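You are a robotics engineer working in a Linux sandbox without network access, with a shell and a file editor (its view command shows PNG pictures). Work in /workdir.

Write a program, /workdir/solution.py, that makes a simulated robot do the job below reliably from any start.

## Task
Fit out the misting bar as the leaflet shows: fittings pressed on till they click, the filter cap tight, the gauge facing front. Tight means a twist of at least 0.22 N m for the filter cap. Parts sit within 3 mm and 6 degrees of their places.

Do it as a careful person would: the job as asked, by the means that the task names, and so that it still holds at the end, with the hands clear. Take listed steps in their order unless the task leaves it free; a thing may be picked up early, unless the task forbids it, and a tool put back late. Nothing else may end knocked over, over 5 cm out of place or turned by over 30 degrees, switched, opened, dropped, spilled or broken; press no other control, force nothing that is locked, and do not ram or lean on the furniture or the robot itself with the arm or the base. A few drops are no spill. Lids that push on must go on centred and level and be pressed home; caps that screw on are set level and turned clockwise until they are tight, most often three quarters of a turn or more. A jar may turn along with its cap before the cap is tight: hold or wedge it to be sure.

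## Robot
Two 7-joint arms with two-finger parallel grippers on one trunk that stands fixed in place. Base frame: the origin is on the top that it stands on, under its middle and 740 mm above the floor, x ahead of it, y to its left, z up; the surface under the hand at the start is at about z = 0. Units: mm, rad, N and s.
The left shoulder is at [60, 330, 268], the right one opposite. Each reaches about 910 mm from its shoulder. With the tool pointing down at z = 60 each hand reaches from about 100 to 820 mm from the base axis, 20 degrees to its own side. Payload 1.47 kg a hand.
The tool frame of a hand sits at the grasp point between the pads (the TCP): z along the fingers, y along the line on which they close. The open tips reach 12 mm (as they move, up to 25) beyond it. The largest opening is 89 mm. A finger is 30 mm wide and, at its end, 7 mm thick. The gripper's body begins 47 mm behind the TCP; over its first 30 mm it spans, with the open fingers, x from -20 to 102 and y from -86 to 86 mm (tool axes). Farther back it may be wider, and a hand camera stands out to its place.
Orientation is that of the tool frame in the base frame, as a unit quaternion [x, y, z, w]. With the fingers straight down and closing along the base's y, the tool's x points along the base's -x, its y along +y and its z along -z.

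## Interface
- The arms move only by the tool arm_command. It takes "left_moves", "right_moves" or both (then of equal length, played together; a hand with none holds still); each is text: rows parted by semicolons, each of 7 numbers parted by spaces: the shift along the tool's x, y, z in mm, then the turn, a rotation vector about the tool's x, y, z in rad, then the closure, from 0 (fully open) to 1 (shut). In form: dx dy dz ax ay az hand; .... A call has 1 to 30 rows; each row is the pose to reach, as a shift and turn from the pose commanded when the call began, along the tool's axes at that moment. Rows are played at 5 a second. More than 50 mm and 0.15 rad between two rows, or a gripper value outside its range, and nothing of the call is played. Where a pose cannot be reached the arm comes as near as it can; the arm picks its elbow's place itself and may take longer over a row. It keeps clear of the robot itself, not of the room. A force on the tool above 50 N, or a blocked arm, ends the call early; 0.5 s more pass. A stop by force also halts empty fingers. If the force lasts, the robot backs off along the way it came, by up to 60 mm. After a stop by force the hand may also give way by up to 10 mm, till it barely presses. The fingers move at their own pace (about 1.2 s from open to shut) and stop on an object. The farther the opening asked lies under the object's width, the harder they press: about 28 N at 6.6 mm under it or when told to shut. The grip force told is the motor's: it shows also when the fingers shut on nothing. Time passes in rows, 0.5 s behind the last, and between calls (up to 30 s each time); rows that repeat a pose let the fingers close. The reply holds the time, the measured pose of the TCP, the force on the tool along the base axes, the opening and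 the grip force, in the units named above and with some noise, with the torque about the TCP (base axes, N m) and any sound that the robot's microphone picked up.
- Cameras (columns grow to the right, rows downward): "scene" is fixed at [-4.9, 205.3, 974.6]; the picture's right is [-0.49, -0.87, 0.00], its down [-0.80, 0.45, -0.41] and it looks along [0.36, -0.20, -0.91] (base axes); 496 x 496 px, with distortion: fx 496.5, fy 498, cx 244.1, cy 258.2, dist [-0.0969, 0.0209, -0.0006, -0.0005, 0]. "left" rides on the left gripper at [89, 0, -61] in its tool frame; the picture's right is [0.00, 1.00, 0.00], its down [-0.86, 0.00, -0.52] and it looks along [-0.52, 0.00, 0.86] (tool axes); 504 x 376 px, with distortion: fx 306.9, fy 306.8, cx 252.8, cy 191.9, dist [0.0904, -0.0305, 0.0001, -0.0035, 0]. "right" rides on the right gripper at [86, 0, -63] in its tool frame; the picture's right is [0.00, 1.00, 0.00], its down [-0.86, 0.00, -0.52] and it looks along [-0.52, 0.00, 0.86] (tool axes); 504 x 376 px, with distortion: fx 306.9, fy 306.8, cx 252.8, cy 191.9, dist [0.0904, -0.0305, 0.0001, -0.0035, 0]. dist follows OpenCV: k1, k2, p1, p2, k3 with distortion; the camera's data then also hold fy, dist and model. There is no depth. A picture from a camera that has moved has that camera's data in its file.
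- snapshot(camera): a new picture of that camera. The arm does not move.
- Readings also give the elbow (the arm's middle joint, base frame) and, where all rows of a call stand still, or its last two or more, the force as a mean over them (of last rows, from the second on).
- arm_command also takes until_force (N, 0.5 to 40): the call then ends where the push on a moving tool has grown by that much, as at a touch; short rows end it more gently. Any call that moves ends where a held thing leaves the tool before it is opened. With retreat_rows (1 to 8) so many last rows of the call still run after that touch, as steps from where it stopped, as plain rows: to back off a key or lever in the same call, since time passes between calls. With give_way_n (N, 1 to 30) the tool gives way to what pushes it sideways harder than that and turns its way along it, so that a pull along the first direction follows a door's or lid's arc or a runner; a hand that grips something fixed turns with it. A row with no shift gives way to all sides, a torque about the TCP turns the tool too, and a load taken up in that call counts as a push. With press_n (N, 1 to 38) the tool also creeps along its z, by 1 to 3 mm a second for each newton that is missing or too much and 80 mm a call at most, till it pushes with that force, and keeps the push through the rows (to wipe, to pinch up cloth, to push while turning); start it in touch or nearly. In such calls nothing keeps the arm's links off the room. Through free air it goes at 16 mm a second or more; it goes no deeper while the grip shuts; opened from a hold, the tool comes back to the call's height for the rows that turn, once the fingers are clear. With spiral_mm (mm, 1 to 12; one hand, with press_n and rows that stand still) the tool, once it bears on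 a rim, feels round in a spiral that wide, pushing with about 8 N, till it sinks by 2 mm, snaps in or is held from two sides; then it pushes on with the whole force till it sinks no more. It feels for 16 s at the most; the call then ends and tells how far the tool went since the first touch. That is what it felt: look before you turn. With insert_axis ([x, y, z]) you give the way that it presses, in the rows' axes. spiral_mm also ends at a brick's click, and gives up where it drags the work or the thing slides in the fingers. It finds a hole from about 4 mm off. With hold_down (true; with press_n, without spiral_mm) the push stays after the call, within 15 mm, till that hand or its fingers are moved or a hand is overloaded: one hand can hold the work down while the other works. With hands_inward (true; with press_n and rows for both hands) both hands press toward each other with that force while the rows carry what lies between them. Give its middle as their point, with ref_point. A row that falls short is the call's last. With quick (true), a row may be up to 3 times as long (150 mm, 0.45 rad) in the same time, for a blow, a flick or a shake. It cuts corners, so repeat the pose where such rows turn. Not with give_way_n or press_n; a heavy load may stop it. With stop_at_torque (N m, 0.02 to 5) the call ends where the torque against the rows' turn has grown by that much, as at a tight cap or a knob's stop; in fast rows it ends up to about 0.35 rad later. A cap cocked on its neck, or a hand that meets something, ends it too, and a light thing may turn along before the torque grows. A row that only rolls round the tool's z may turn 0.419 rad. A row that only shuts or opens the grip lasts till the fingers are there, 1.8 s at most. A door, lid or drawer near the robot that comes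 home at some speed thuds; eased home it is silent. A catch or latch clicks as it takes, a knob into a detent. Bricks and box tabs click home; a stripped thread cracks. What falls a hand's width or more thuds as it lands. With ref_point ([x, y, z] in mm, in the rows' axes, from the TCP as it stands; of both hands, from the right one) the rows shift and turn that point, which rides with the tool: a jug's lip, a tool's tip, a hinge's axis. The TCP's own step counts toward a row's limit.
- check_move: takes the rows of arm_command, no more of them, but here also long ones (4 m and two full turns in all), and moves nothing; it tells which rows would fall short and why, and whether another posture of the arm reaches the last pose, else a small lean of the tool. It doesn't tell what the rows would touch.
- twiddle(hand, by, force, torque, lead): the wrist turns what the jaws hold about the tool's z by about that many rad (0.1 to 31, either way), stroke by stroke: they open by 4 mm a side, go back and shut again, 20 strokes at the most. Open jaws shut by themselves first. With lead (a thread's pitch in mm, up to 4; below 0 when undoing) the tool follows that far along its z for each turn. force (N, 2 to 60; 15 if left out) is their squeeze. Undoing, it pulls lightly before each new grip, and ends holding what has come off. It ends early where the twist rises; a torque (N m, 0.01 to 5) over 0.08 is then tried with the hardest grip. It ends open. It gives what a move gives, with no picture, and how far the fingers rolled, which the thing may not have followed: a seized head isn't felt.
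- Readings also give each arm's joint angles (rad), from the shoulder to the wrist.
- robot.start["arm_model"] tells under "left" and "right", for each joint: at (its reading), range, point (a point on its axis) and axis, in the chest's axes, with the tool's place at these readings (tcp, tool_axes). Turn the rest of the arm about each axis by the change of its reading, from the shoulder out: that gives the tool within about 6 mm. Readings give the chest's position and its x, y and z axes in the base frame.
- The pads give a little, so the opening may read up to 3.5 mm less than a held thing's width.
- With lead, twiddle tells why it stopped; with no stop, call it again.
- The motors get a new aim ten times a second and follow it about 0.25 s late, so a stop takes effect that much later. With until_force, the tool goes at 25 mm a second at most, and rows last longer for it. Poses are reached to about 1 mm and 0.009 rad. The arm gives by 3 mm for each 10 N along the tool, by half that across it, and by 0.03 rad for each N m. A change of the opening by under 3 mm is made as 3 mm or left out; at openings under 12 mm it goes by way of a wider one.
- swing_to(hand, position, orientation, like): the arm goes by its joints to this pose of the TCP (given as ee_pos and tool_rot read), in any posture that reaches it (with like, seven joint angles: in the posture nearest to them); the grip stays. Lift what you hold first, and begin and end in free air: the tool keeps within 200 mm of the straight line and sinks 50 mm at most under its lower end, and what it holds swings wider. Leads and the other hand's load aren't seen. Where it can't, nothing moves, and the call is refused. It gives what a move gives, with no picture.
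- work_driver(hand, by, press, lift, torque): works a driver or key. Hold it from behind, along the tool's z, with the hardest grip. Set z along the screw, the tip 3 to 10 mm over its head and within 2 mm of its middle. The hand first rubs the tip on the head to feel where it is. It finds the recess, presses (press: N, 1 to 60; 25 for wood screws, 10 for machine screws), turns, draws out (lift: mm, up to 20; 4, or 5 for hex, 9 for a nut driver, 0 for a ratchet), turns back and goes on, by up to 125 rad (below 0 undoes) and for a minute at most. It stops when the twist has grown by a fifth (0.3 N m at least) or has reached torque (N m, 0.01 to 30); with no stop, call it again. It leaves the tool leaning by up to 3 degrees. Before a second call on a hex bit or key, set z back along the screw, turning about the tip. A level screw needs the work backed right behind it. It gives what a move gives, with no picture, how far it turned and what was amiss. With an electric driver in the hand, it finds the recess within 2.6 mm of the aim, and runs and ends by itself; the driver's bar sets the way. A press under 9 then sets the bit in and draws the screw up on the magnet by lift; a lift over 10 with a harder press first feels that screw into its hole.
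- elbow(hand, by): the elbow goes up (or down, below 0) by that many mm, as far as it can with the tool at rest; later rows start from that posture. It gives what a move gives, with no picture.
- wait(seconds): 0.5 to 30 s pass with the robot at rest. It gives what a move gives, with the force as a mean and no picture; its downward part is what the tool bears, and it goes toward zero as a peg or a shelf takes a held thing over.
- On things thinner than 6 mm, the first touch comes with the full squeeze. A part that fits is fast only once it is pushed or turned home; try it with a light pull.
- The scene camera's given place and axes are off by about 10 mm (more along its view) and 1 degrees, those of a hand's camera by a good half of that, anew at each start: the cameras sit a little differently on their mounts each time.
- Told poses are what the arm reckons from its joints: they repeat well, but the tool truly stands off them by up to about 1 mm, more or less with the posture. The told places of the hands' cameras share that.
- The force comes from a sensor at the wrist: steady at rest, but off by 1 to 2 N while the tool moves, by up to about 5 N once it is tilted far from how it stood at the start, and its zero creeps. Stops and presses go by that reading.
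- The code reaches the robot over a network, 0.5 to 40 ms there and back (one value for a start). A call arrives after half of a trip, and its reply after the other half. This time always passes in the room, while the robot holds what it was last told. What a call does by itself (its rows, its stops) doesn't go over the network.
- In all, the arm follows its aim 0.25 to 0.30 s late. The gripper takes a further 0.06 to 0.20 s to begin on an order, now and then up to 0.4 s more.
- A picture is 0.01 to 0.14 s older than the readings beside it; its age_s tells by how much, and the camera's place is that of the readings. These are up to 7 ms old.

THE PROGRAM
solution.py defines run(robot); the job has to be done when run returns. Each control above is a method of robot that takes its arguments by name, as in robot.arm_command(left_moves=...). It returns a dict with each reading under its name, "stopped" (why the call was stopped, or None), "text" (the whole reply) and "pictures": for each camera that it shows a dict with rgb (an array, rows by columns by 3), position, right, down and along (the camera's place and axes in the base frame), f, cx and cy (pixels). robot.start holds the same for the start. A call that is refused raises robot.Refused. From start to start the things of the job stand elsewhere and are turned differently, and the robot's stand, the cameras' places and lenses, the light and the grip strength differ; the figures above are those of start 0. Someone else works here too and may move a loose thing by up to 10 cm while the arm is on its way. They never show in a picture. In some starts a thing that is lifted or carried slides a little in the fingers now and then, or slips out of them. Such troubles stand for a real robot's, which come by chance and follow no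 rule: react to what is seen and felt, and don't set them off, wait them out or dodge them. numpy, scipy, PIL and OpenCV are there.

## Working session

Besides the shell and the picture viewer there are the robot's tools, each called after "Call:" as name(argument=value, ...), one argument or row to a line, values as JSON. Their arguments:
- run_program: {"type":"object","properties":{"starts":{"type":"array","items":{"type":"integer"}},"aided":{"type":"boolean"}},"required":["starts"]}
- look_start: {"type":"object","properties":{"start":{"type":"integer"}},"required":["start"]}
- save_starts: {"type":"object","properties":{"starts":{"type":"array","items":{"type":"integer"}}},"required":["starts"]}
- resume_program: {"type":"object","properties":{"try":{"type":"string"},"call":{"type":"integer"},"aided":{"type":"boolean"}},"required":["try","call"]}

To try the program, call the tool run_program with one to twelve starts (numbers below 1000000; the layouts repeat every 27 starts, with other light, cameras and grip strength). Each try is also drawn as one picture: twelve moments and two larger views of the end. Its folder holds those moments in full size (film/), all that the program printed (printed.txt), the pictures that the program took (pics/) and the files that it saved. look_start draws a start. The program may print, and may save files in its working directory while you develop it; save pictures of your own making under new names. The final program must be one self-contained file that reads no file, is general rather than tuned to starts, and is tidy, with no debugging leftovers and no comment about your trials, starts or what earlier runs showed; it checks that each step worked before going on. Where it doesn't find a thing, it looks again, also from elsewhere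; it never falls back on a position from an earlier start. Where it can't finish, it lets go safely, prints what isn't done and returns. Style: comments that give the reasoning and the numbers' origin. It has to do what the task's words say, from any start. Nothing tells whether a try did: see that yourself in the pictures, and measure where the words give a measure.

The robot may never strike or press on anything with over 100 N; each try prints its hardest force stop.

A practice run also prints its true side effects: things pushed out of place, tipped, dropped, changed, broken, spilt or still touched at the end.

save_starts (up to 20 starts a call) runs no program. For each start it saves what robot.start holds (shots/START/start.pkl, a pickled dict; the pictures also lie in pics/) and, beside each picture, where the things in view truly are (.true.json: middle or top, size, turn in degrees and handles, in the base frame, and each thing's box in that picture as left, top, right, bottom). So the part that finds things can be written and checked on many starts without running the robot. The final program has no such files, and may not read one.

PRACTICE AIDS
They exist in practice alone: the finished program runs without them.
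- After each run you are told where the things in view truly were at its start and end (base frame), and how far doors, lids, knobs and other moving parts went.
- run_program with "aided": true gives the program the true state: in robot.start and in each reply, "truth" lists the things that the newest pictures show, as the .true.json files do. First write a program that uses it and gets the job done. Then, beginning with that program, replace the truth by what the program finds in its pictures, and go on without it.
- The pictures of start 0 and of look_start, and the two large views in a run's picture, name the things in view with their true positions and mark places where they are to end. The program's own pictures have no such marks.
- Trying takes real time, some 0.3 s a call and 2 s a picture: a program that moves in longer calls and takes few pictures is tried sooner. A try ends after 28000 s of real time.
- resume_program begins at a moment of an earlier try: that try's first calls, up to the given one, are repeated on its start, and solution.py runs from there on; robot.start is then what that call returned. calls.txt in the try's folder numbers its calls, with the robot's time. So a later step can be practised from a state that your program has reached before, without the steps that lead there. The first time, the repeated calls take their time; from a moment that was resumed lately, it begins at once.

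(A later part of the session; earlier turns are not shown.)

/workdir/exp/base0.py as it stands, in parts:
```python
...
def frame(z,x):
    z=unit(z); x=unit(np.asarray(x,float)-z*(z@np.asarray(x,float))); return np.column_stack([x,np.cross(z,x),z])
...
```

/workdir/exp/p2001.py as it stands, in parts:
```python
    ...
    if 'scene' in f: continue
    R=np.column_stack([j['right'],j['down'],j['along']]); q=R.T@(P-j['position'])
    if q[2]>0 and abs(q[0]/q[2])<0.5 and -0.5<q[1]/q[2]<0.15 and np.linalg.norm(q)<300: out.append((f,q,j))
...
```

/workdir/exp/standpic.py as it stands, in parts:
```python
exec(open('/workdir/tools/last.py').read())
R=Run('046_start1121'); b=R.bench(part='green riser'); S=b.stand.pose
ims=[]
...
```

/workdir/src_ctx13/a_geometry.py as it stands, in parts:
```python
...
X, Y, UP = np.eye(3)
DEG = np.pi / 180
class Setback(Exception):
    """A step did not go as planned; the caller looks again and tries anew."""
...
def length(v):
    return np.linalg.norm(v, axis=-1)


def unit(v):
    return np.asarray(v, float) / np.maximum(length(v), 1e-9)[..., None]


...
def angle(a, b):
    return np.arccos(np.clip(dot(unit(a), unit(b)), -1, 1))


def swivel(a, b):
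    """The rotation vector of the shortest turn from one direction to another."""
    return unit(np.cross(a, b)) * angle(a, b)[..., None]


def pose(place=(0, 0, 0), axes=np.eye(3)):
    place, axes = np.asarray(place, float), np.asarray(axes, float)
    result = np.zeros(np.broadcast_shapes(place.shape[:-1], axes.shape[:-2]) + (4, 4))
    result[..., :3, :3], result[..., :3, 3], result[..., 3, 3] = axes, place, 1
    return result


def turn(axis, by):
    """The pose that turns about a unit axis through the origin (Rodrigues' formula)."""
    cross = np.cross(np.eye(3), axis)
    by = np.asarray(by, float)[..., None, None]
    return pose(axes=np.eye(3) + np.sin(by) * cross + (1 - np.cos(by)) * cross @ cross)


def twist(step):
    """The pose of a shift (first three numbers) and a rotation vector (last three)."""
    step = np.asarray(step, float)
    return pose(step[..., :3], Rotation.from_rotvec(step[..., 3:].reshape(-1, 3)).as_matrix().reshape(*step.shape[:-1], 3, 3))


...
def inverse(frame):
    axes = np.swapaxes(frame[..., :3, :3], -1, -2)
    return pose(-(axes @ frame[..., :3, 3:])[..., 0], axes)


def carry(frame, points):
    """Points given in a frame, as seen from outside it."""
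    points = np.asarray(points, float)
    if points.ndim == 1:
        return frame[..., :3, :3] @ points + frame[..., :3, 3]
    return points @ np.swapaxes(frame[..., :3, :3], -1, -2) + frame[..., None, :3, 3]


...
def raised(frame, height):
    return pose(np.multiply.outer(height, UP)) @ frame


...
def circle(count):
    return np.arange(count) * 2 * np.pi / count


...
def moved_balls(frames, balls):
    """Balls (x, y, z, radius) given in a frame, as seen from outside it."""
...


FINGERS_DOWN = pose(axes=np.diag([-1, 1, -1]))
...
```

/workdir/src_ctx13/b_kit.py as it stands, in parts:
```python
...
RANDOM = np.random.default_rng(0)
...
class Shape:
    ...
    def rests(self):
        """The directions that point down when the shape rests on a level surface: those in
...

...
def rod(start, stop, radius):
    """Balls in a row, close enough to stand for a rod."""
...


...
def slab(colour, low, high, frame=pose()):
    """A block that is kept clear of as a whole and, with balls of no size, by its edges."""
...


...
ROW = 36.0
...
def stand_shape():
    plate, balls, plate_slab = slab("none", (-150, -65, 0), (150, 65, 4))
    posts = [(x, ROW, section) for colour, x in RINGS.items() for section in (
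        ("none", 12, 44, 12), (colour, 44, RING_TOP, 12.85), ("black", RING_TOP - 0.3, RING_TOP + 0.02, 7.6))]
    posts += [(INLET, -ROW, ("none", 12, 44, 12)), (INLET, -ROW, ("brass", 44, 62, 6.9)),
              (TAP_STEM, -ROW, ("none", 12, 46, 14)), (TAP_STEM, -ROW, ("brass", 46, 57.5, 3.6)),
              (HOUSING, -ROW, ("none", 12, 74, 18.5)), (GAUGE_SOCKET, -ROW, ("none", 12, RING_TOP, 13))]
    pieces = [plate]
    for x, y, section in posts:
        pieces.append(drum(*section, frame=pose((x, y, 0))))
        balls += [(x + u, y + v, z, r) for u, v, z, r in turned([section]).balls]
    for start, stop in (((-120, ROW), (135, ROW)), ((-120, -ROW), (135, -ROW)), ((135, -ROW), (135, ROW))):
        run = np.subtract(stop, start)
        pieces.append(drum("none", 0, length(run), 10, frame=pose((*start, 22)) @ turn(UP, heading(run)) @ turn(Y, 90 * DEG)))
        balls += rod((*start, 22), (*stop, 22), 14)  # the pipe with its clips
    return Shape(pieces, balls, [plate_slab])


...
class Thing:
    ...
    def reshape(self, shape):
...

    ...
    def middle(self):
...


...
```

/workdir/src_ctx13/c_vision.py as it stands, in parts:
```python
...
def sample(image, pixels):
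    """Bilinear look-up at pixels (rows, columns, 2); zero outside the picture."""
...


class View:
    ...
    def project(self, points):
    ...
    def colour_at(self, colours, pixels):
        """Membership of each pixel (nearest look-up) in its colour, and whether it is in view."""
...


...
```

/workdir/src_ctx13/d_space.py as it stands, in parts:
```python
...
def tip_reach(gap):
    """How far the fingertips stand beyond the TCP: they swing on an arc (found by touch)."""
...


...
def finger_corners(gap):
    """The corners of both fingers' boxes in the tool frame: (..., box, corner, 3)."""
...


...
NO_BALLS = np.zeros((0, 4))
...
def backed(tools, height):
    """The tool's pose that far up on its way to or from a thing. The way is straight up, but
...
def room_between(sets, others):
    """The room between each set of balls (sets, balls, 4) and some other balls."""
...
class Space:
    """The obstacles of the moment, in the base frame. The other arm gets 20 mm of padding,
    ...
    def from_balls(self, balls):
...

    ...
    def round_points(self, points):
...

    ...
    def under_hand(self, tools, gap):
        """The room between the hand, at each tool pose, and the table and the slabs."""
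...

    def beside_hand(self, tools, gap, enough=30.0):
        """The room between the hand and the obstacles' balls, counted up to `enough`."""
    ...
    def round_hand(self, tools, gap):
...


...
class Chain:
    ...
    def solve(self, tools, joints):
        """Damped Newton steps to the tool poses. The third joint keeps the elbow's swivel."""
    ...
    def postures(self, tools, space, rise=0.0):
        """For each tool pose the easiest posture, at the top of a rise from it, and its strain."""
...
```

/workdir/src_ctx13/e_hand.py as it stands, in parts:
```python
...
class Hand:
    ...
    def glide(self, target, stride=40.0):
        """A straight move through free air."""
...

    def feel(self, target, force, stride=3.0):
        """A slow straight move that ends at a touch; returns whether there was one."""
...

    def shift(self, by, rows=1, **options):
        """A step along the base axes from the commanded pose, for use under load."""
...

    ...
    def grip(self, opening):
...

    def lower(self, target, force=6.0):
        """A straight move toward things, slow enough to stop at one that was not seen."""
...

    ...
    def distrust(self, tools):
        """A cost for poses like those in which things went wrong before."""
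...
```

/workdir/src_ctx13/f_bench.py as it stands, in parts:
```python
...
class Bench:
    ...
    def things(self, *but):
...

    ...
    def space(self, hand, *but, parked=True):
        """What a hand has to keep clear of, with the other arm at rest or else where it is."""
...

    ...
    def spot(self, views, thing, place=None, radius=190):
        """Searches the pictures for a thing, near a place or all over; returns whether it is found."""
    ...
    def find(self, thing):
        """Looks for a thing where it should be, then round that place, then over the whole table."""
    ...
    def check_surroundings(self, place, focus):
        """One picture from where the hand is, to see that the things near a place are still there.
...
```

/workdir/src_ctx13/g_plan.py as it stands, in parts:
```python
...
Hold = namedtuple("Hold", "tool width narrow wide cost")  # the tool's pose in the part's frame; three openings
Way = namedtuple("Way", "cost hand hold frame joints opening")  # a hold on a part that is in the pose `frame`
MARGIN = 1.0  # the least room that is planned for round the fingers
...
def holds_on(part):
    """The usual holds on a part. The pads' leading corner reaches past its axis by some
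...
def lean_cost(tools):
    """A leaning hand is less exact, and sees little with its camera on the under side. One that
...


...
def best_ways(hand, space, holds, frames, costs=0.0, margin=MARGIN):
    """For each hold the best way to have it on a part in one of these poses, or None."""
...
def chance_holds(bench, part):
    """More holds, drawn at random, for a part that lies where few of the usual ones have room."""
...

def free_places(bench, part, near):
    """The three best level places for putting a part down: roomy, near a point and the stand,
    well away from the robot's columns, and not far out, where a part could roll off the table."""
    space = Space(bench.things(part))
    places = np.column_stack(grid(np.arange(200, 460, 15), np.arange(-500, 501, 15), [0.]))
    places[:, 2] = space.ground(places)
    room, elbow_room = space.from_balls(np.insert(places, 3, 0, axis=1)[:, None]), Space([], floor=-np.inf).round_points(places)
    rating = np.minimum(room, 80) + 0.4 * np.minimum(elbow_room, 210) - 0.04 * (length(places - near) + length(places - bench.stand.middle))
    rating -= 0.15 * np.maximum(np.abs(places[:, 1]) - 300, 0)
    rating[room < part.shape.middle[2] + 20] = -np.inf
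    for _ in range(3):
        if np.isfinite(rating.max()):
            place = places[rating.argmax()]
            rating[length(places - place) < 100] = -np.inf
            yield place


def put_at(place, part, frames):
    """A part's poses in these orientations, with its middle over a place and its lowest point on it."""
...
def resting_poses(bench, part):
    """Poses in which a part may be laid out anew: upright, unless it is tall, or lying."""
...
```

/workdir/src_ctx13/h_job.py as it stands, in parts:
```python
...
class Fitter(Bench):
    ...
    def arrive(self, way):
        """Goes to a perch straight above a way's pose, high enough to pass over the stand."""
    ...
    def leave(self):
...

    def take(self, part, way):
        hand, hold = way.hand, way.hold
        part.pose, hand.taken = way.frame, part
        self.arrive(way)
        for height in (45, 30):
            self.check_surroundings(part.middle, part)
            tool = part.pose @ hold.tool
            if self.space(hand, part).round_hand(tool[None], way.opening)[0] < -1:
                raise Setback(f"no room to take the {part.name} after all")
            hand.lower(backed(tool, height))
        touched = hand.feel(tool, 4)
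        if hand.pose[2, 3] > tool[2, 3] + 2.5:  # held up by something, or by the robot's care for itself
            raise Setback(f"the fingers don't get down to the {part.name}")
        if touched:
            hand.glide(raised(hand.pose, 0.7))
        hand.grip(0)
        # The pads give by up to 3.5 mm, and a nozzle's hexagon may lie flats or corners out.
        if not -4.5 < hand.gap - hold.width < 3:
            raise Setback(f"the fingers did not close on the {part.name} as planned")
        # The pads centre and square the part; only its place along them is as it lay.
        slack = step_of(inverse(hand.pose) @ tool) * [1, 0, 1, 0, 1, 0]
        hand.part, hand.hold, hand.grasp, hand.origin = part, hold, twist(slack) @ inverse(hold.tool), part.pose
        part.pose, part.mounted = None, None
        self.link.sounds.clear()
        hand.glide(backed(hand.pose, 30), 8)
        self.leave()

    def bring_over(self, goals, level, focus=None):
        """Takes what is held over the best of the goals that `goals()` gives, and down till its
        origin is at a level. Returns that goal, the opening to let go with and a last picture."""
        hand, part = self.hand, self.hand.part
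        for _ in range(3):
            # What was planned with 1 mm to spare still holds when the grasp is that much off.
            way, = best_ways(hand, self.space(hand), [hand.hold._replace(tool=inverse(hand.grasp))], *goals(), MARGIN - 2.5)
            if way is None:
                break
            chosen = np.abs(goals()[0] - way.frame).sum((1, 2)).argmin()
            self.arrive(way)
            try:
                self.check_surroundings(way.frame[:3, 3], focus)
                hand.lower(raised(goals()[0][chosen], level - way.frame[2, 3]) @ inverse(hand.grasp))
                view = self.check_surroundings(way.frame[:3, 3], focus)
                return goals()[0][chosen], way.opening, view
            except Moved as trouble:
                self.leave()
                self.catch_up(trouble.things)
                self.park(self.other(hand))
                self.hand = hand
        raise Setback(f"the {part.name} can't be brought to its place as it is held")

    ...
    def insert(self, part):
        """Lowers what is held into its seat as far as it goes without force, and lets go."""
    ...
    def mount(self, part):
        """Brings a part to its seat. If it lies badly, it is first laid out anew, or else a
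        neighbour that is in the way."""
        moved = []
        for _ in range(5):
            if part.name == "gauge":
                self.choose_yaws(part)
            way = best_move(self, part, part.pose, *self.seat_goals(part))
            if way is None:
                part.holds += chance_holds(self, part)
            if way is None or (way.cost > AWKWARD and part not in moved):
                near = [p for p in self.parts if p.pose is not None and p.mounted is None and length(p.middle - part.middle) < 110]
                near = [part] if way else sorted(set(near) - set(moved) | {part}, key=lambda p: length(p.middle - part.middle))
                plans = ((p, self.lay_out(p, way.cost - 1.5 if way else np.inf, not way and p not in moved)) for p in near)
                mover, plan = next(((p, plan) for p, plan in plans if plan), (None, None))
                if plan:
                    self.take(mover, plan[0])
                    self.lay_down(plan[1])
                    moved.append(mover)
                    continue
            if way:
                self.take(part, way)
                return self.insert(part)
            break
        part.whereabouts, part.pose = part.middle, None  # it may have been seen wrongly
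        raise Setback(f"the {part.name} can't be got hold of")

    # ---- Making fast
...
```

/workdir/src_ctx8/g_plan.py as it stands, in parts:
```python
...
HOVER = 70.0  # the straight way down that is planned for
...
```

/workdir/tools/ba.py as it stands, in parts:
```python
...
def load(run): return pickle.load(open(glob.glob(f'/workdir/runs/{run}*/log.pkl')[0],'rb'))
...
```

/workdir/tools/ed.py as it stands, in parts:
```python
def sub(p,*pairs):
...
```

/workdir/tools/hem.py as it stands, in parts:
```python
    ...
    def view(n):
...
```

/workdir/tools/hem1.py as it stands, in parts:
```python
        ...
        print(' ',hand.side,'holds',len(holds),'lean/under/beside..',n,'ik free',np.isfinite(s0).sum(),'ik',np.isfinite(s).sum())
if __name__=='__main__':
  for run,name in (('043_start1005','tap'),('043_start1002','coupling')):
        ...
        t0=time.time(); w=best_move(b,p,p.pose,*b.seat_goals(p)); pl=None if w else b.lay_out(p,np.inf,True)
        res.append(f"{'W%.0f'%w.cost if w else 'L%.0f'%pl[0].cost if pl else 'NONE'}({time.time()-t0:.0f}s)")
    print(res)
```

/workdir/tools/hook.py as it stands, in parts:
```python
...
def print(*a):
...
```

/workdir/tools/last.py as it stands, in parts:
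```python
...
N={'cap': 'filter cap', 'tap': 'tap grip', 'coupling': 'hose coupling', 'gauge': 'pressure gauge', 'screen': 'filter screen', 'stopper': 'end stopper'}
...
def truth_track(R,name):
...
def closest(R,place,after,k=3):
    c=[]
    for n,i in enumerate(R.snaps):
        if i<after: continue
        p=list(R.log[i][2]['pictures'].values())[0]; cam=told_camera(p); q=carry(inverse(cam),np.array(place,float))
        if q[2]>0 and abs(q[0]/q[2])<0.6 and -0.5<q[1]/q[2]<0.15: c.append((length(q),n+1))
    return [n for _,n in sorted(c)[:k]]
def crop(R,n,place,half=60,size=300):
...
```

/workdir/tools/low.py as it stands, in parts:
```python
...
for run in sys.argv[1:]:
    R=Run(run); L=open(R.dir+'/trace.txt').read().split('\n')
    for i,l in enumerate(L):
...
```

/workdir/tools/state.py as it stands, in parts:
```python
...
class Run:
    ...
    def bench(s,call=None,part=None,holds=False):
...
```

View /workdir/view/a.png

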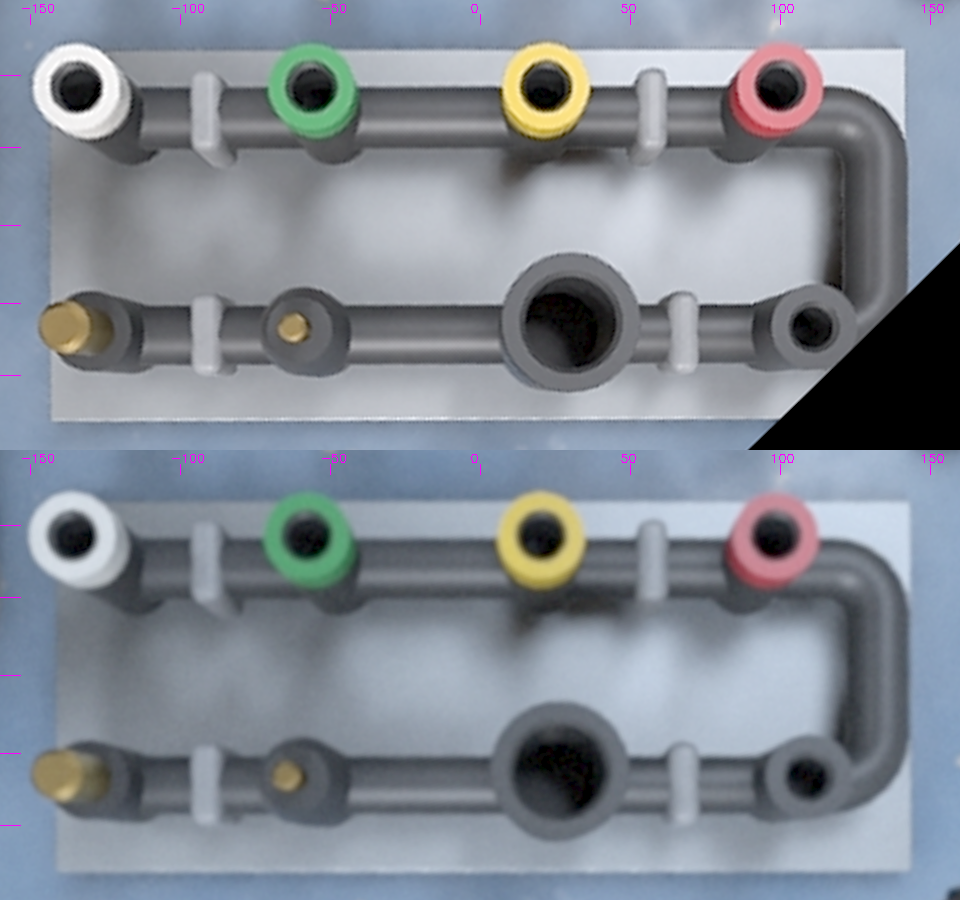

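```bash
cd /workdir; cat > exp/channel.py <<'E'
exec(open('/workdir/tools/last.py').read())
import sys,time
rng=np.random.default_rng(int(sys.argv[2]) if len(sys.argv)>2 else 0)
R=Run('046_start1121'); b=R.bench(part='green nozzle',holds=True)
def any_hold(b,p):
    for hand in b.hands:
        for k in range(0,len(p.holds),32):
            if any(best_ways(hand,b.space(hand,p),p.holds[k:k+32],p.pose@p.twins)): return 'U'
    return 'c' if chance_holds(b,p) else '-'
for name in sys.argv[1].split(','):
    p=R.P[name.replace('_',' ')]; keep=p.pose; res=[]; t0=time.time()
    pipes=np.array(rod((-120,36,22),(132,36,22),10)+rod((-120,-36,22),(132,-36,22),10)+rod((132,-36,22),(132,36,22),10)+[(25,-36,20,18.5),(-55,-36,20,14)])
    while len(res)<14:
        lying=twist(np.r_[0,0,0,swivel(p.rests[(p.rests@Y).argmax()],-UP)]) if not p.squat else pose()
        f=put_at(np.array([rng.uniform(-110,115),rng.uniform(-25,25),8.]),p,turn(UP,rng.uniform(0,6.3))@lying)
        room=room_between(moved_balls(f,p.shape.balls)[None],pipes)[0]
        if room<-0.5 or (room>1.5 and len(res)%2): continue
        p.pose=b.stand.pose@f; res.append(any_hold(b,p))
    p.pose=keep
    print(name,''.join(res),f'{time.time()-t0:.0f}s',flush=True)
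E
(python3 exp/channel.py green_nozzle,stopper,screen > /tmp/c1.txt 2>&1 &) ; sleep 1
python3 - <<'E'
exec(open('tools/ed.py').read())
sub('b_kit.py',
('plate, balls, plate_slab = slab("none", (-150, -65, 0), (150, 65, 4))','plate, balls, plate_slab = slab("none", (-150, -65, 0), (150, 65, 8))'),
('''        balls += rod((*start, 22), (*stop, 22), 14)  # the pipe with its clips
''','''        balls += rod((*start, 22), (*stop, 22), 10.5)
    for x, y in ((-87, ROW), (55, ROW), (-87, -ROW), (64, -ROW)):  # the pipe's clips
        balls += [(x, y + aside, z, 6) for aside, z in ((-10, 12), (-10, 20), (-8, 28), (0, 32), (8, 28), (10, 20), (10, 12))]
'''),
('(((-120, ROW), (135, ROW)), ((-120, -ROW), (135, -ROW)), ((135, -ROW), (135, ROW)))','(((-120, ROW), (132, ROW)), ((-120, -ROW), (132, -ROW)), ((132, -ROW), (132, ROW)))'))
E
timeout 550 python3 exp/channel.py green_nozzle,stopper,screen; echo old; cat /tmp/c1.txt
```

```text
green_nozzle ----U---U----- 45s
stopper -----c--U----- 53s
screen -------------- 147s
old
green_nozzle -------------- 80s
stopper -----U--U----- 79s
```

```bash
cd /workdir; cat > exp/chmap.py <<'E'
exec(open('/workdir/tools/last.py').read())
import sys,time
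rng=np.random.default_rng(0)
R=Run('046_start1121'); b=R.bench(part=sys.argv[1]); S=b.stand.pose
space=Space([b.stand],NO_BALLS)
def trial(n,gap,x,y,top):
    rot=turn(UP,rng.uniform(0,6.3,n))@turn(X,np.sqrt(rng.uniform(0,1,n))*60*DEG*rng.choice([0.3,1],n))@turn(UP,rng.uniform(0,6.3,n))@FINGERS_DOWN
    t=rot@pose(-tip_reach(gap)*UP)
    low=carry(t,finger_corners(gap)[[0,4]].reshape(-1,3))
    t=S@pose(np.array([x,y,9.2])-low[...,2].min(-1)[:,None]*UP)@t
    # tip middle must be low enough
    t=t[carry(t,tip_reach(gap)*UP)[:,2]<top]
    for h in (0,10,30,70):
        t=t[space.beside_hand(raised(t,h),gap,2)>1] if len(t) else t
    return t
for gap in (0,24,40):
    print('gap',gap)
    for y in (12,6,0,-6,-12):
        print(f'{y:4d}',' '.join(f'{min(len(trial(2500,gap,x,y,20)),99):2d}' for x in range(-120,121,15)),flush=True)
E
time python3 exp/chmap.py "green nozzle"
```

```text
gap 0
  12  4  0  0  0  1  0  1  1  0  0  0  0  0  0  0  0  0
   6 99 99 14 25  4  6  6  1  2  1  8  0  4 25 27 43  0
   0 99 99 98 38  1  0  7  9  5 14  8  5 18  8 33  5  0
  -6 99 99  5  3  0  0  5  3 10  0  0  5  1  2  6  0  0
 -12  5  0  0  0  0  0  0  0  0  0  0  0  0  0  0  0  0
gap 24
  12  0  0  0  0  0  0  0  0  0  0  0  0  0  0  0  0  0
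   6 99  1 16  2  2  0  0  0  0  5  3  1  0  2 11  0  0
   0 99 90 35 10  1  0  0  0 11 21 12  8  1  4 15  0  0
  -6 99  2 10  0  0  0  0  0  0  0  0  0  0  0  4  0  0
 -12  1  0  0  0  0  0  0  0  0  0  0  0  0  0  0  0  0
gap 40
  12 36  0  0  0  0  0  0  0  0  0  0  0  0  0  0  0  0
   6 99  4 12  5  0  0  0  0  0  2  0  0  0  1  0  0  0
   0 99 40 31  3  2  0  0  0  5  9 11  5  0  2  0  0  0
  -6 99  1  7  0  0  0  0  0  0  1 11  0  0  0  0  0  0
 -12 40  0  0  0  0  0  0  0  0  0  0  0  0  0  0  0  0
real	2m51.192s
user	2m33.160s
sys	0m10.040s
```

```bash
cd /workdir; ls data/states | wc -l; ls data/states | head -3; ls exp | tr '\n' ' '; grep -l "left the tool" -r exp/*.py
```

```text
72
031_start0
031_start12
031_start13
base0.py base1.py channel.py chmap.py collect.py e1.py e2.py e3.py e4.py e5.py e6.py e7.py e8.py e9.py kin0.py p2001.py peck.py probe.py side.py standpic.py sw.py 
```

```bash
cd /workdir; cat > exp/slips.py <<'E'
exec(open('/workdir/tools/last.py').read())
import re
for d in sorted(glob.glob('/workdir/data/states/*')):
    if not os.path.exists(d+'/log.pkl'): continue
    start,log=pickle.load(open(d+'/log.pkl','rb')); snaps=[i for i,l in enumerate(log) if l[0]=='snapshot']
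    last=-99
    for i,(nm,k,r) in enumerate(log):
        if isinstance(r,str) or 'left the tool' not in str(r.get('stopped')) or i-last<4: continue
        last=i
        prev=[s for s in snaps if s<i and log[s][2].get('state')]; nxt=[s for s in snaps if s>i and log[s][2].get('state')]
        if not prev or not nxt: continue
        st=log[prev[-1]][2]['state']; side=st['hand']; S=st['poses']['stand']
        gaps=[r[side+'_finger_gap']]+[log[j][2][side+'_finger_gap'] for j in range(i+1,min(i+3,len(log))) if log[j][0]!='snapshot' and not isinstance(log[j][2],str)]
        if min(gaps)>7: continue
        p=np.array(r[side+'_ee_pos']); 
        name=st['held'][0] if st['held'] else min((n for n,f in st['poses'].items() if f is not None and n in N and st['mounted'].get(n) is None),key=lambda n:length(st['poses'][n][:3,3]-np.array(log[prev[-1]+1][2][side+'_ee_pos'])))
        end=next((np.array(t['centre']) for s in nxt[:25] for t in log[s][2].get('truth') or [] if t['name']==N[name]),None)
        print(os.path.basename(d)[:3],d[-4:],f'{name:14s}',nm[:5],'+%d'%(i-prev[-1]),'at',carry(inverse(S),p).round().astype(int),'end',None if end is None else carry(inverse(S),end).round().astype(int))
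E
python3 exp/slips.py
```

```text
031 rt12 screen         arm_c +4 at [377 -64  63] end [404 -76  11]
031 rt13 tap            arm_c +5 at [119 147  72] end [119 137   8]
032 art5 coupling       arm_c +4 at [ -82 -314   75] end [ -91 -315   22]
032 art7 red nozzle     swing +1 at [118  36 155] end [ 63 254   9]
033 rt19 coupling       swing +6 at [-143   -7  228] end [-197   24   14]
034 rt25 yellow nozzle  arm_c +5 at [331 147 218] end [423 173   9]
034 rt41 coupling       arm_c +4 at [ 42 280  58] end [ 16 295  13]
034 rt48 gauge          arm_c +4 at [376 161  74] end [345 178  16]
040 t265 gauge          arm_c +4 at [-108  405  115] end [-108  416   47]
040 t298 cap            swing +6 at [  87 -142  253] end [ 105 -165   22]
040 rt44 red nozzle     arm_c +5 at [140 228 243] end [165 243  18]
040 rt44 coupling       arm_c +4 at [142 347  68] end [141 347  22]
041 rt41 yellow nozzle  swing +6 at [117  66 232] end [91 93  9]
044 1012 yellow riser   swing +6 at [ 33  55 264] end [-75 -96  10]
044 1012 red riser      swing +6 at [-32 193 239] end [-158  151   10]
044 1012 coupling       arm_c +5 at [ 13 181 192] end [ 25 179  13]
044 1020 stopper        arm_c +1 at [ 99 132  96] end [130 133  11]
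044 1022 red riser      arm_c +10 at [122 473 234] end [106 456  10]
044 1022 stopper        arm_c +5 at [179 118 259] end [232 146  11]
044 1022 coupling       swing +6 at [ 77 376 234] end [ 63 287  22]
044 1022 coupling       arm_c +1 at [155 467 158] end [ 141  637 -727]
044 1029 coupling       arm_c +5 at [ 139 -244  230] end [ 168 -140   13]
044 1029 tap            arm_c +4 at [  81 -124   68] end [  74 -127   17]
044 1032 coupling       arm_c +4 at [108 185  64] end [104 189  13]
045 1101 coupling       arm_c +7 at [-214 -127  208] end [-217 -222   13]
```

```bash
cd /workdir; python3 - <<'E'
exec(open('tools/ed.py').read())
sub('g_plan.py',
('''def free_places(bench, part, near):''','''def openness(space, part, frames):
    """For a part in each pose: the room round it, and how much that and the distance from
    the robot's columns are worth to a hand."""
    balls = moved_balls(frames, part.shape.balls)
    room = space.from_balls(balls)
    return room, np.minimum(room, 30) + 0.5 * np.minimum(Space([]).from_balls(balls), 90)


def best_nudge(bench, part):
    """The best push with shut fingertips that takes a part out of a corner: the way to set
    them down behind it, and the shift. None if no push gains any room."""
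    space, alone = Space(bench.things(part)), Space([part], NO_BALLS, -np.inf)
    ahead, steps = turn(UP, circle(24))[:, :3, 0], np.arange(0, 101, 10)
    room, worth = (values.reshape(24, -1) for values in openness(space, part, pose((ahead[:, None] * steps[:, None]).reshape(-1, 3)) @ part.pose))
    gain = np.where(np.logical_and.accumulate(room > min(room[0, 0], 0) - 1.5, 1), worth - worth[0, 0] - 0.1 * steps, -np.inf)
    if gain.max() < 3:
        return None
    # Fingertips at random behind the part, under two thirds of its height, that are about to meet it.
    count, heights = 40000, carry(part.pose, part.shape.corners)[:, 2]
    side, step = RANDOM.choice(np.argwhere(gain >= 3), count).T
    back, aside, height, lean = RANDOM.uniform((0, -8, 0.1, 0), (part.shape.middle[2] + 40, 8, 0.65, 60 * DEG), (count, 4)).T
    places = part.middle * [1, 1, 0] - ahead[side] * back[:, None] + np.cross(UP, ahead[side]) * aside[:, None]
    tools = turn(UP, RANDOM.uniform(0, 2 * np.pi, count)) @ turn(X, lean) @ turn(UP, RANDOM.uniform(0, 2 * np.pi, count))
    tools = pose(places) @ tools @ FINGERS_DOWN @ pose(-tip_reach(0) * UP)
    tools = raised(tools, heights.min() + height * min(np.ptp(heights), 25) - Space([]).under_hand(tools, 0))
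    live = np.flatnonzero(alone.beside_hand(tools, 0, 3) > 2)
    live = live[alone.beside_hand(pose(10 * ahead[side[live]]) @ tools[live], 0, 0) < -2]
    for height in (0, 10, 30, HOVER):
        live = live[Space(bench.things()).round_hand(backed(tools[live], height), 0) > MARGIN]
    shifts = ahead[side] * steps[step, None]
    for share in np.linspace(1, 0.1, 10):
        live = live[space.round_hand(pose(share * shifts[live]) @ tools[live], 0) > MARGIN]
    cost = lean_cost(tools) + np.abs(aside) / 8 - gain[side, step] / 5
    plans = []
    for hand in bench.hands if len(live) else ():
        joints, strain = hand.chain.postures(tools[live], bench.space(hand), HOVER)
        ends, reached = hand.chain.solve(pose(shifts[live]) @ tools[live], joints)
        reached &= hand.chain.room(ends, bench.space(hand)) > 3
        total = np.where(reached, cost[live] + 0.6 * np.maximum(strain, hand.chain.strain(ends)) + hand.distrust(tools[live]), np.inf)
        k = total.argmin()
        if np.isfinite(total[k]):
            hold = Hold(inverse(part.pose) @ tools[live[k]], 0, 0, 0, 0)
            plans.append((Way(total[k], hand, hold, part.pose, joints[k], 0), shifts[live[k]]))
    return min(plans, key=lambda plan: plan[0].cost, default=None)


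def free_places(bench, part, near):'''))
E
grep -n "def moved_balls" -A8 src/a_geometry.py; grep -n "def raised" -A4 src/a_geometry.py; grep -n "def turn" -A6 src/a_geometry.py
cat > exp/nudge.py <<'E'
exec(open('/workdir/tools/last.py').read())
import sys,time,re
def any_hold(b,p):
    for hand in b.hands:
        for k in range(0,len(p.holds),32):
            if any(best_ways(hand,b.space(hand,p),p.holds[k:k+32],p.pose@p.twins)): return 'U'
    return 'c' if chance_holds(b,p) else '-'
CASES=[('1114','green nozzle'),('1114','red nozzle'),('1115','coupling'),('1124','screen'),('1121','green nozzle'),('1123','green nozzle'),('1124','red riser')]
def stuck(run,name):
    R=Run('046_start'+run); L=open(R.dir+'/trace.txt').read().split('\n')
    c=[int(l.split()[0]) for l in L if f'mount({name})' in l][-1]
    nxt=min(s for s in R.snaps if s>=c); prv=max(s for s in R.snaps if s<c)
    b=R.bench(prv+1,holds=True); b.floor=0; p=R.P[name]
    views=[R.view(R.snaps.index(prv)+1-k) for k in range(6)]; b=R.bench(prv+1); b.floor=0
    t=[x for x in truth_track(R,name) if x[1]<=prv][-1]
    p.pose=None; b.spot(views,p,t[2],60)
    return R,b,p
if __name__=='__main__':
  for run,name in CASES:
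    R,b,p=stuck(run,name)
    if p.pose is None: print(run,name,'not spotted'); continue
    out=[]
    for k in range(3):
        a=any_hold(b,p); out.append(f'{p.middle.round()} {a}')
        if a!='-': break
        t0=time.time(); plan=best_nudge(b,p)
        if not plan: out.append('no nudge'); break
        w,s=plan; out.append(f'[{w.hand.side} {s.round()} lean {angle((w.frame@w.hold.tool)[:3,2],-UP)/DEG:.0f} cost {w.cost:.1f} {time.time()-t0:.0f}s]'); p.pose=pose(s)@p.pose
    print(run,name,*out,flush=True)
E
time python3 exp/nudge.py
```

```text
163:def moved_balls(frames, balls):
164-    """Balls (x, y, z, radius) given in a frame, as seen from outside it."""
165-    centres = carry(frames, balls[:, :3])
166-    return np.concatenate([centres, np.broadcast_to(balls[:, 3:], centres.shape[:-1] + (1,))], -1)
167-
168-
169-FINGERS_DOWN = pose(axes=np.diag([-1, 1, -1]))
170-
171-
126:def raised(frame, height):
127-    return pose(np.multiply.outer(height, UP)) @ frame
128-
129-
130-def heading(direction):
85:def turn(axis, by):
86-    """The pose that turns about a unit axis through the origin (Rodrigues' formula)."""
87-    cross = np.cross(np.eye(3), axis)
88-    by = np.asarray(by, float)[..., None, None]
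89-    return pose(axes=np.eye(3) + np.sin(by) * cross + (1 - np.cos(by)) * cross @ cross)
90-
91-
1114 green nozzle [129. 287.   8.] - no nudge
1114 red nozzle [494. 198.   9.] - [left [29. -8.  0.] lean 49 cost -1.8 1s] [523. 190.   9.] - no nudge
1115 coupling [114. 274.  12.] - no nudge
1124 screen [ 138. -392.   11.] - [right [-20. -35.   0.] lean 40 cost 0.7 3s] [ 118. -427.   11.] U
1121 green nozzle [169.  18.  16.] - no nudge
1123 green nozzle [277. -58.  16.] - no nudge
1124 red riser [310.  -0.  17.] - no nudge
real	1m13.748s
user	1m15.224s
sys	0m5.491s
```

```bash
cd /workdir; cat > exp/nudgepic.py <<'E'
__name__='x'
exec(open('/workdir/exp/nudge.py').read())
ims=[]
for run,name in CASES[:7]:
    R=Run('046_start'+run); L=open(R.dir+'/trace.txt').read().split('\n')
    c=[int(l.split()[0]) for l in L if f'mount({name})' in l]
    t=[x for x in truth_track(R,name) if x[1]<=c[-1]][-1]
    n=closest(R,t[2],c[-3],1)[0]; ims.append(crop(R,n,t[2],75,300))
ims.append(ims[0]*0)
cv2.imwrite('view/a.png',np.vstack([np.hstack(ims[:4]),np.hstack(ims[4:])]))
E
python3 exp/nudgepic.py
```

```text
(no output)
```

View /workdir/view/a.png

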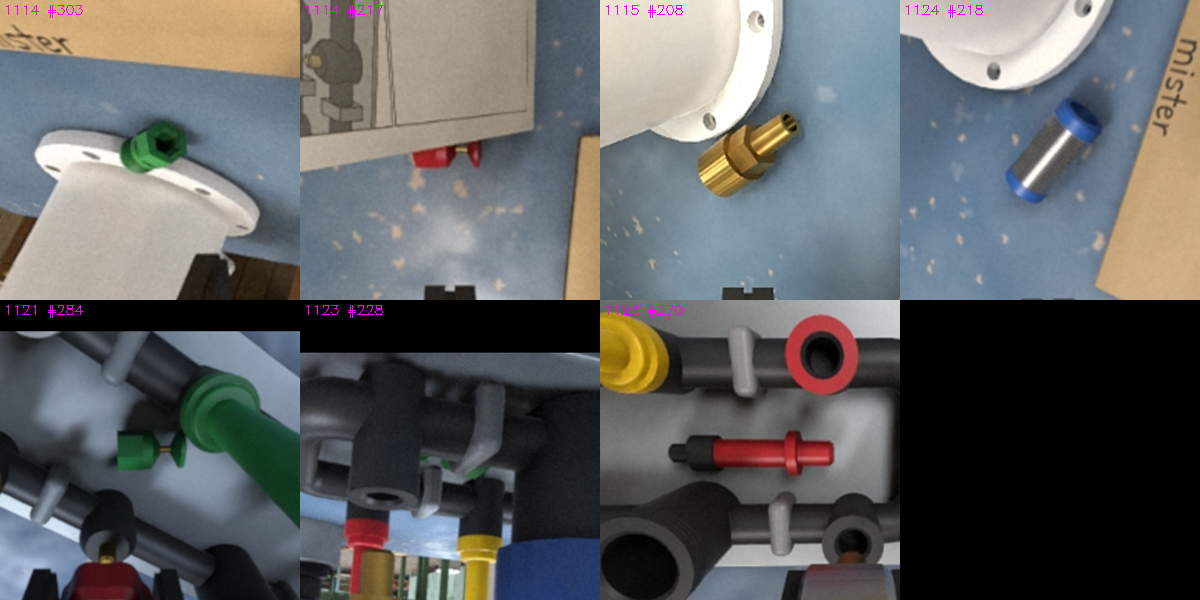

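```bash
cd /workdir; cat > exp/nudge2.py <<'E'
__name__='x'
exec(open('/workdir/exp/nudge.py').read())
import inspect
src=open('/workdir/src/g_plan.py').read(); src=src[src.index('def best_nudge'):src.index('def free_places')]
src=re.sub(r'\n( +)(live = .*)',r'\n\1\2; print(len(live),end=" ")',src).replace("        k = total.argmin()","        k = total.argmin(); print('|',hand.side,np.isfinite(strain).sum(),np.isfinite(total).sum(),end=' ')").replace("    if gain.max() < 3:","    print('gain',gain.max().round(1),(gain>=3).any(1).sum(),end=': ')\n    if gain.max() < 3:")
exec(src)
try: S=pickle.load(open('/tmp/stuck.pkl','rb'))
except Exception: S={}
for run,name in CASES:
    if (run,name) in S:
        R=Run('046_start'+run); b=R.bench(S[run,name][0]); b.floor=0; p=R.P[name]; p.pose=S[run,name][1]
    else:
        R,b,p=stuck(run,name); L=open(R.dir+'/trace.txt').read().split('\n'); c=[int(l.split()[0]) for l in L if f'mount({name})' in l][-1]
        S[run,name]=(max(s for s in R.snaps if s<c)+1,p.pose)
    print(run,name,end=' '); best_nudge(b,p); print()
pickle.dump(S,open('/tmp/stuck.pkl','wb'))
E
time python3 exp/nudge2.py
```

```text
1114 green nozzle gain 62.2 14: 20861 2565 6 6 6 6 2 2 2 2 2 2 2 2 2 2 | left 2 2 | right 2 2 
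1114 red nozzle gain 17.1 15: 21048 2534 319 319 319 319 17 17 17 17 17 17 16 16 16 16 | left 12 12 | right 8 8 
1115 coupling gain 71.9 14: 20151 2274 5 5 5 5 0 0 0 0 0 0 0 0 0 0 
1124 screen gain 47.4 13: 16766 2337 27 27 26 26 11 11 11 11 11 11 11 11 11 11 | left 0 0 | right 7 7 
1121 green nozzle gain 7.5 9: 21730 2638 0 0 0 0 0 0 0 0 0 0 0 0 0 0 
1123 green nozzle gain 8.8 11: 20868 2514 0 0 0 0 0 0 0 0 0 0 0 0 0 0 
1124 red riser gain 4.5 2: 21990 922 0 0 0 0 0 0 0 0 0 0 0 0 0 0 
real	0m44.632s
user	0m46.321s
sys	0m4.730s
```

```bash
cd /workdir; python3 - <<'E'
exec(open('tools/ed.py').read())
sub('g_plan.py',
(('def openness(space, part, frames):','def free_places(bench, part, near):'),'''def nudge_gains(space, part, shifts):
    """What each shift (directions, steps) of a part gains in room round it and over it. None
    is to be had beyond a step that takes the part into something."""
    frames = pose(shifts.reshape(-1, 3)) @ part.pose
    beside = space.from_balls(moved_balls(frames, part.shape.balls)).reshape(shifts.shape[:2])
    over = space.round_points(carry(frames, part.shape.middle) + HOVER * UP).reshape(shifts.shape[:2])
    worth = np.minimum(beside, 25) + 0.5 * over - 0.1 * length(shifts)
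    return np.where(np.logical_and.accumulate(beside > min(beside[0, 0], 0) - 1.5, 1), worth - worth[0, 0], -np.inf)


def tips_behind(part, ahead):
    """For each direction, shut fingertips in a random pose that is 3 mm short of pushing a
    part that way, by its lower two thirds; and how far beside its middle they aim."""
    alone, heights = Space([part], NO_BALLS, -np.inf), carry(part.pose, part.shape.corners)[:, 2]
    aside, share, lean, bearing, roll = RANDOM.uniform((-10, 0.1, 0, 0, 0), (10, 0.65, 60 * DEG, 2 * np.pi, 2 * np.pi), (len(ahead), 5)).T
    tools = pose(part.middle - 120 * ahead + np.cross(UP, ahead) * aside[:, None]) @ turn(UP, bearing) @ turn(X, lean) @ turn(UP, roll)
    tools = tools @ FINGERS_DOWN @ pose(-tip_reach(0) * UP)
    tools = raised(tools, heights.min() + share * min(np.ptp(heights), 25) - Space([]).under_hand(tools, 0))
    for _ in range(5):  # an advance by less than the room left can't touch it
        tools = pose(ahead * (alone.beside_hand(tools, 0, 100) - 3)[:, None]) @ tools
    return tools, np.where(alone.beside_hand(pose(10 * ahead) @ tools, 0, 0) < -2, np.abs(aside), np.inf)


def best_nudge(bench, part):
    """The best push with shut fingertips that takes a part out of a corner: the way to set
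    them down behind it, and the shift. None if no push gains any room."""
    space, ahead = Space(bench.things(part)), turn(UP, circle(24))[:, :3, 0]
    shifts = ahead[:, None] * np.arange(0, 101, 10)[:, None]
    gains = nudge_gains(space, part, shifts)
    side = np.repeat(np.flatnonzero(gains.max(1) > 3), 2000)
    tools, aside = tips_behind(part, ahead[side])
    live, gain, shift = np.flatnonzero(np.isfinite(aside)), np.zeros(len(side)), np.zeros((len(side), 3))
    for height in (0, 10, 30, HOVER):
        live = live[Space(bench.things()).round_hand(backed(tools[live], height), 0) > MARGIN]
    for step in range(1, shifts.shape[1]):
        live = live[space.round_hand(pose(shifts[side[live], step]) @ tools[live], 0) > MARGIN]
        better = live[gains[side[live], step] > gain[live]]
        gain[better], shift[better] = gains[side[better], step], shifts[side[better], step]
    cost = np.where(gain > 3, lean_cost(tools) + aside / 8 - gain / 5, np.inf)
    best, plans = [k for k in np.argsort(cost)[:300] if np.isfinite(cost[k])], []
    for hand in bench.hands if best else ():
        joints, strain = hand.chain.postures(tools[best], bench.space(hand), HOVER)
        ends, reached = hand.chain.solve(pose(shift[best]) @ tools[best], joints)
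        reached &= hand.chain.room(ends, bench.space(hand)) > 3
        total = cost[best] + 0.6 * np.maximum(strain, hand.chain.strain(ends)) + hand.distrust(tools[best])
        plans += [(Way(total[n], hand, Hold(inverse(part.pose) @ tools[k], 0, 0, 0, 0), part.pose, joints[n], 0), shift[k])
                  for n, k in enumerate(best) if reached[n] and np.isfinite(total[n])]
    return min(plans, key=lambda plan: plan[0].cost, default=None)


'''))
E
cat tools/ed.py; cat > exp/nudge3.py <<'E'
__name__='x'
exec(open('/workdir/exp/nudge.py').read())
S=pickle.load(open('/tmp/stuck.pkl','rb'))
for run,name in CASES:
    R=Run('046_start'+run); b=R.bench(S[run,name][0]); b.floor=0; p=R.P[name]; p.pose=S[run,name][1]; p.holds=holds_on(p)
    out=[f'{p.middle.round()}']
    for k in range(3):
        t0=time.time(); plan=best_nudge(b,p)
        if not plan: out.append(f'no nudge {time.time()-t0:.0f}s'); break
        w,s=plan; out.append(f'[{w.hand.side} {s.round()} lean {angle((w.frame@w.hold.tool)[:3,2],-UP)/DEG:.0f} cost {w.cost:.1f} {time.time()-t0:.0f}s]'); p.pose=pose(s)@p.pose
        a=any_hold(b,p); out.append(f'{p.middle.round()} {a}')
        if a!='-': break
    print(run,name,*out,flush=True)
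E
time python3 exp/nudge3.py
```

```text
def sub(p,*pairs):
    p='/workdir/src/'+p if '/' not in p else p
    s=open(p).read()
    for a,b in pairs:
        if isinstance(a,tuple):
            i=s.index(a[0]); j=s.index(a[1],i) if a[1] else len(s); s=s[:i]+b+s[j:]
        else:
            assert a in s,(p,a); s=s.replace(a,b)
    open(p,'w').write(s)
1114 green nozzle [129. 287.   8.] [right [-26. -97.   0.] lean 52 cost -9.1 7s] [103. 191.   8.] U
1114 red nozzle [494. 198.   9.] [right [20.  0.  0.] lean 32 cost -1.6 7s] [514. 198.   9.] - no nudge 4s
1115 coupling [114. 274.  12.] [right [42. 42.  0.] lean 48 cost -0.6 13s] [156. 316.  12.] - [right [-26. -97.   0.] lean 37 cost -6.2 14s] [130. 219.  12.] U
1124 screen [ 138. -392.   11.] [right [-23. -87.   0.] lean 41 cost -6.2 14s] [ 115. -479.   11.] U
1121 green nozzle [169.  18.  16.] no nudge 17s
1123 green nozzle [277. -58.  16.] no nudge 17s
1124 red riser [310.  -0.  17.] no nudge 5s
real	1m51.305s
user	1m33.711s
sys	0m20.685s
```

```bash
cd /workdir; python3 - <<'E'
exec(open('tools/ed.py').read())
sub('g_plan.py',
('    worth = np.minimum(beside, 25) + 0.5 * over - 0.1 * length(shifts)','    worth = np.minimum(np.minimum(beside, over), 25) + 0.5 * over - 0.1 * length(shifts)'))
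sub('h_job.py',
(('    def take(self, part, way):','        hand.grip(0)\n        # The pads give'),'''    def get_down_to(self, part, way):
        """Lowers a hand to its pose on a loose part, with two more looks on the way; returns that pose."""
        hand = way.hand
        part.pose, hand.taken = way.frame, part
        self.arrive(way)
        for height in (45, 30):
            self.check_surroundings(part.middle, part)
            tool = part.pose @ way.hold.tool
            if self.space(hand, part).round_hand(tool[None], way.opening)[0] < -1:
                raise Setback(f"no room at the {part.name} after all")
            hand.lower(backed(tool, height))
        touched = hand.feel(tool, 4)
        if hand.pose[2, 3] > tool[2, 3] + 2.5:  # held up by something, or by the robot's care for itself
            raise Setback(f"the fingers don't get down to the {part.name}")
        if touched:
            hand.glide(raised(hand.pose, 0.7))
        return tool

    def nudge(self, part, way, shift):
        """Pushes a part over the table, too lightly to move the stand, and goes back the same way."""
        hand, start = way.hand, self.get_down_to(part, way)
        hand.feel(pose(shift) @ hand.pose, 4, 4)
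        part.pose = pose((hand.pose - start)[:3, 3] * [1, 1, 0]) @ part.pose
        hand.lower(raised(start, 1))
        hand.glide(backed(start, 30), 8)
        self.leave()
        self.find(part)

    def take(self, part, way):
        hand, hold, tool = way.hand, way.hold, self.get_down_to(part, way)
'''),
('''        plans = []
        for rest in resting_poses(self, part):''','''        plans = []
        if limit == np.inf:
            part.holds += chance_holds(self, part)
        if not any(any(best_ways(hand, self.space(hand, part), part.holds, part.pose @ part.twins)) for hand in self.hands):
            return None
        for rest in resting_poses(self, part):'''),
('''            if way is None:
                part.holds += chance_holds(self, part)
''',''),
('''                return self.insert(part)
            break
''','''                return self.insert(part)
            if not (plan := best_nudge(self, part)):
                break
            self.nudge(part, *plan)
'''),
('''        neighbour that is in the way."""''','''        neighbour that is in the way; if the fingers get round neither, it is nudged."""'''),
)
E
cat > exp/flip.py <<'E'
exec(open('/workdir/tools/last.py').read())
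ims=[]
for run,name in (('1120','tap'),('1122','cap')):
    R=Run('046_start'+run); T=truth_track(R,name); t=[x for x in T if x[0]<=(436 if name=='tap' else 395)][-1]
    ns=closest(R,t[2],t[1]-60,3); ims+=[crop(R,n,t[2],32,200) for n in ns]
    t=T[0]; ns=[n for n in closest(R,t[2],0,30) if R.snaps[n-1]<[x for x in T if length(x[2]-t[2])<2][-1][1]]; ims+=[crop(R,n,t[2],32,200) for n in (ns[0],ns[-1])]
cv2.imwrite('view/a.png',np.vstack([np.hstack(ims[:5]),np.hstack(ims[5:])]))
E
python3 exp/flip.py
```

```text
(no output)
```

View /workdir/view/a.png

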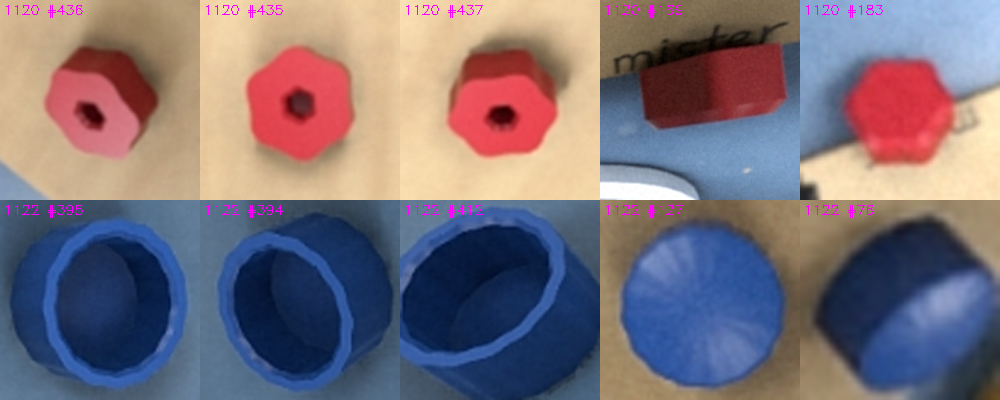

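```bash
cd /workdir; cat > exp/flip2.py <<'E'
exec(open('/workdir/tools/last.py').read())
import collections
RING={'cap':(14,22.3),'tap':(1.8,9)}
def contrast(view,face,radii):
    ring=turn(UP,circle(16))[:,:3,0]
    px=view.project(carry(face,ring*np.array(radii)[:,None,None]))
    if not view.colour_at(0,px)[1].all(): return None
    lv=np.log(sample(view.rgb,px).max(-1)+8)
    return np.median(lv[1]-lv[0])
out=collections.defaultdict(list)
for d in sorted(glob.glob('/workdir/data/046/*')):
    R=Run(d)
    for name in RING:
        seen=0
        for n,i in enumerate(R.snaps):
            st=R.log[i][2]['state']
            if n<18 or name in st['done'] or st['poses'].get(name) is None or st['mounted'][name] is not None or st['poses']['stand'] is None or st['poses']['leaflet'] is None: continue
            t=[t for t in R.log[i][2].get('truth') or [] if t['name']==N[name]]
            f=st['poses'][name]; p=R.allparts[[q.name for q in R.allparts].index(name)]
            if not t or length(carry(f,p.shape.middle)-t[0]['centre'])>3 or f[2,2]<0.9: continue
            eye=np.array(list(R.log[i][2]['pictures'].values())[0]['position']); face=f@pose(2*p.shape.middle); dist=length(eye-face[:3,3])
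            if unit(eye-face[:3,3])@face[:3,2]<0.55 or dist>450: continue
            up=not((d.endswith('1120') and name=='tap' and n>=430) or (d.endswith('1122') and name=='cap' and n>=390))
            seen+=1
            if up and seen%3: continue
            c=contrast(R.view(n+1),face,RING[name])
            if c is not None: out[name,up].append((c,dist,d[-4:],n+1))
for k,v in out.items():
    c=np.array([x[0] for x in v]); print(k,len(c),np.percentile(c,[0,5,50,95,100]).round(2), [(round(float(x[0]),2),int(x[1]),x[2],x[3]) for x in sorted(v,reverse=k[1])[:4]])
E
time python3 exp/flip2.py
```

```text
('cap', True) 83 [-0.16 -0.14 -0.08  0.83  1.06] [(1.06, 155, '1122', 256), (0.99, 220, '1122', 194), (0.9, 217, '1122', 253), (0.88, 218, '1122', 163)]
('tap', True) 176 [-0.03 -0.01  0.    0.75  1.27] [(1.27, 222, '1120', 188), (1.16, 147, '1120', 204), (1.11, 222, '1120', 322), (1.1, 147, '1120', 294)]
('cap', False) 8 [0.38 0.45 0.72 0.82 0.84] [(0.38, 219, '1122', 395), (0.58, 220, '1122', 394), (0.7, 345, '1122', 406), (0.71, 287, '1122', 408)]
real	0m37.190s
user	0m33.318s
sys	0m3.838s
```

```bash
cd /workdir; cat >> exp/flip2.py <<'E'
for k,v in out.items():
    print(k, sorted((round(float(x[0]),2),x[2],x[3]) for x in v if 0.04<x[0]<0.55))
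    print('  other runs max',max((x[0] for x in v if (k[0],x[2]) not in(('cap','1122'),('tap','1120'))),default=None))
E
python3 exp/flip2.py | tail -6 | cut -c1-500; grep -h dropped data/046/046_start112[02]/printed.txt
```

```text
('cap', True) [(0.06, '1115', 144), (0.55, '1122', 191)]
  other runs max 0.06385875
('tap', True) [(0.04, '1118', 357), (0.11, '1117', 201), (0.44, '1120', 195), (0.44, '1120', 201), (0.45, '1120', 288), (0.47, '1120', 412)]
  other runs max 0.11047888
('cap', False) [(0.38, '1122', 395)]
  other runs max None
[dropped green riser at [355. 163. 255.]]
[dropped yellow riser at [283. -26. 266.]]
[dropped red riser at [197. 109. 244.]]
[dropped green nozzle at [340.  64. 236.]]
[dropped yellow nozzle at [335. 187. 261.]]
[dropped stopper at [338. -96. 268.]]
[dropped coupling at [256. 127. 240.]]
[dropped tap at [202. 266. 243.]]
[dropped gauge at [ 417. -230.  220.]]
[dropped yellow riser at [270.  67. 266.]]
[dropped stopper at [ 280. -171.  250.]]
[dropped cap at [259.  72. 270.]]
[dropped coupling at [203. 222. 251.]]
[dropped tap at [323. 255. 244.]]
```

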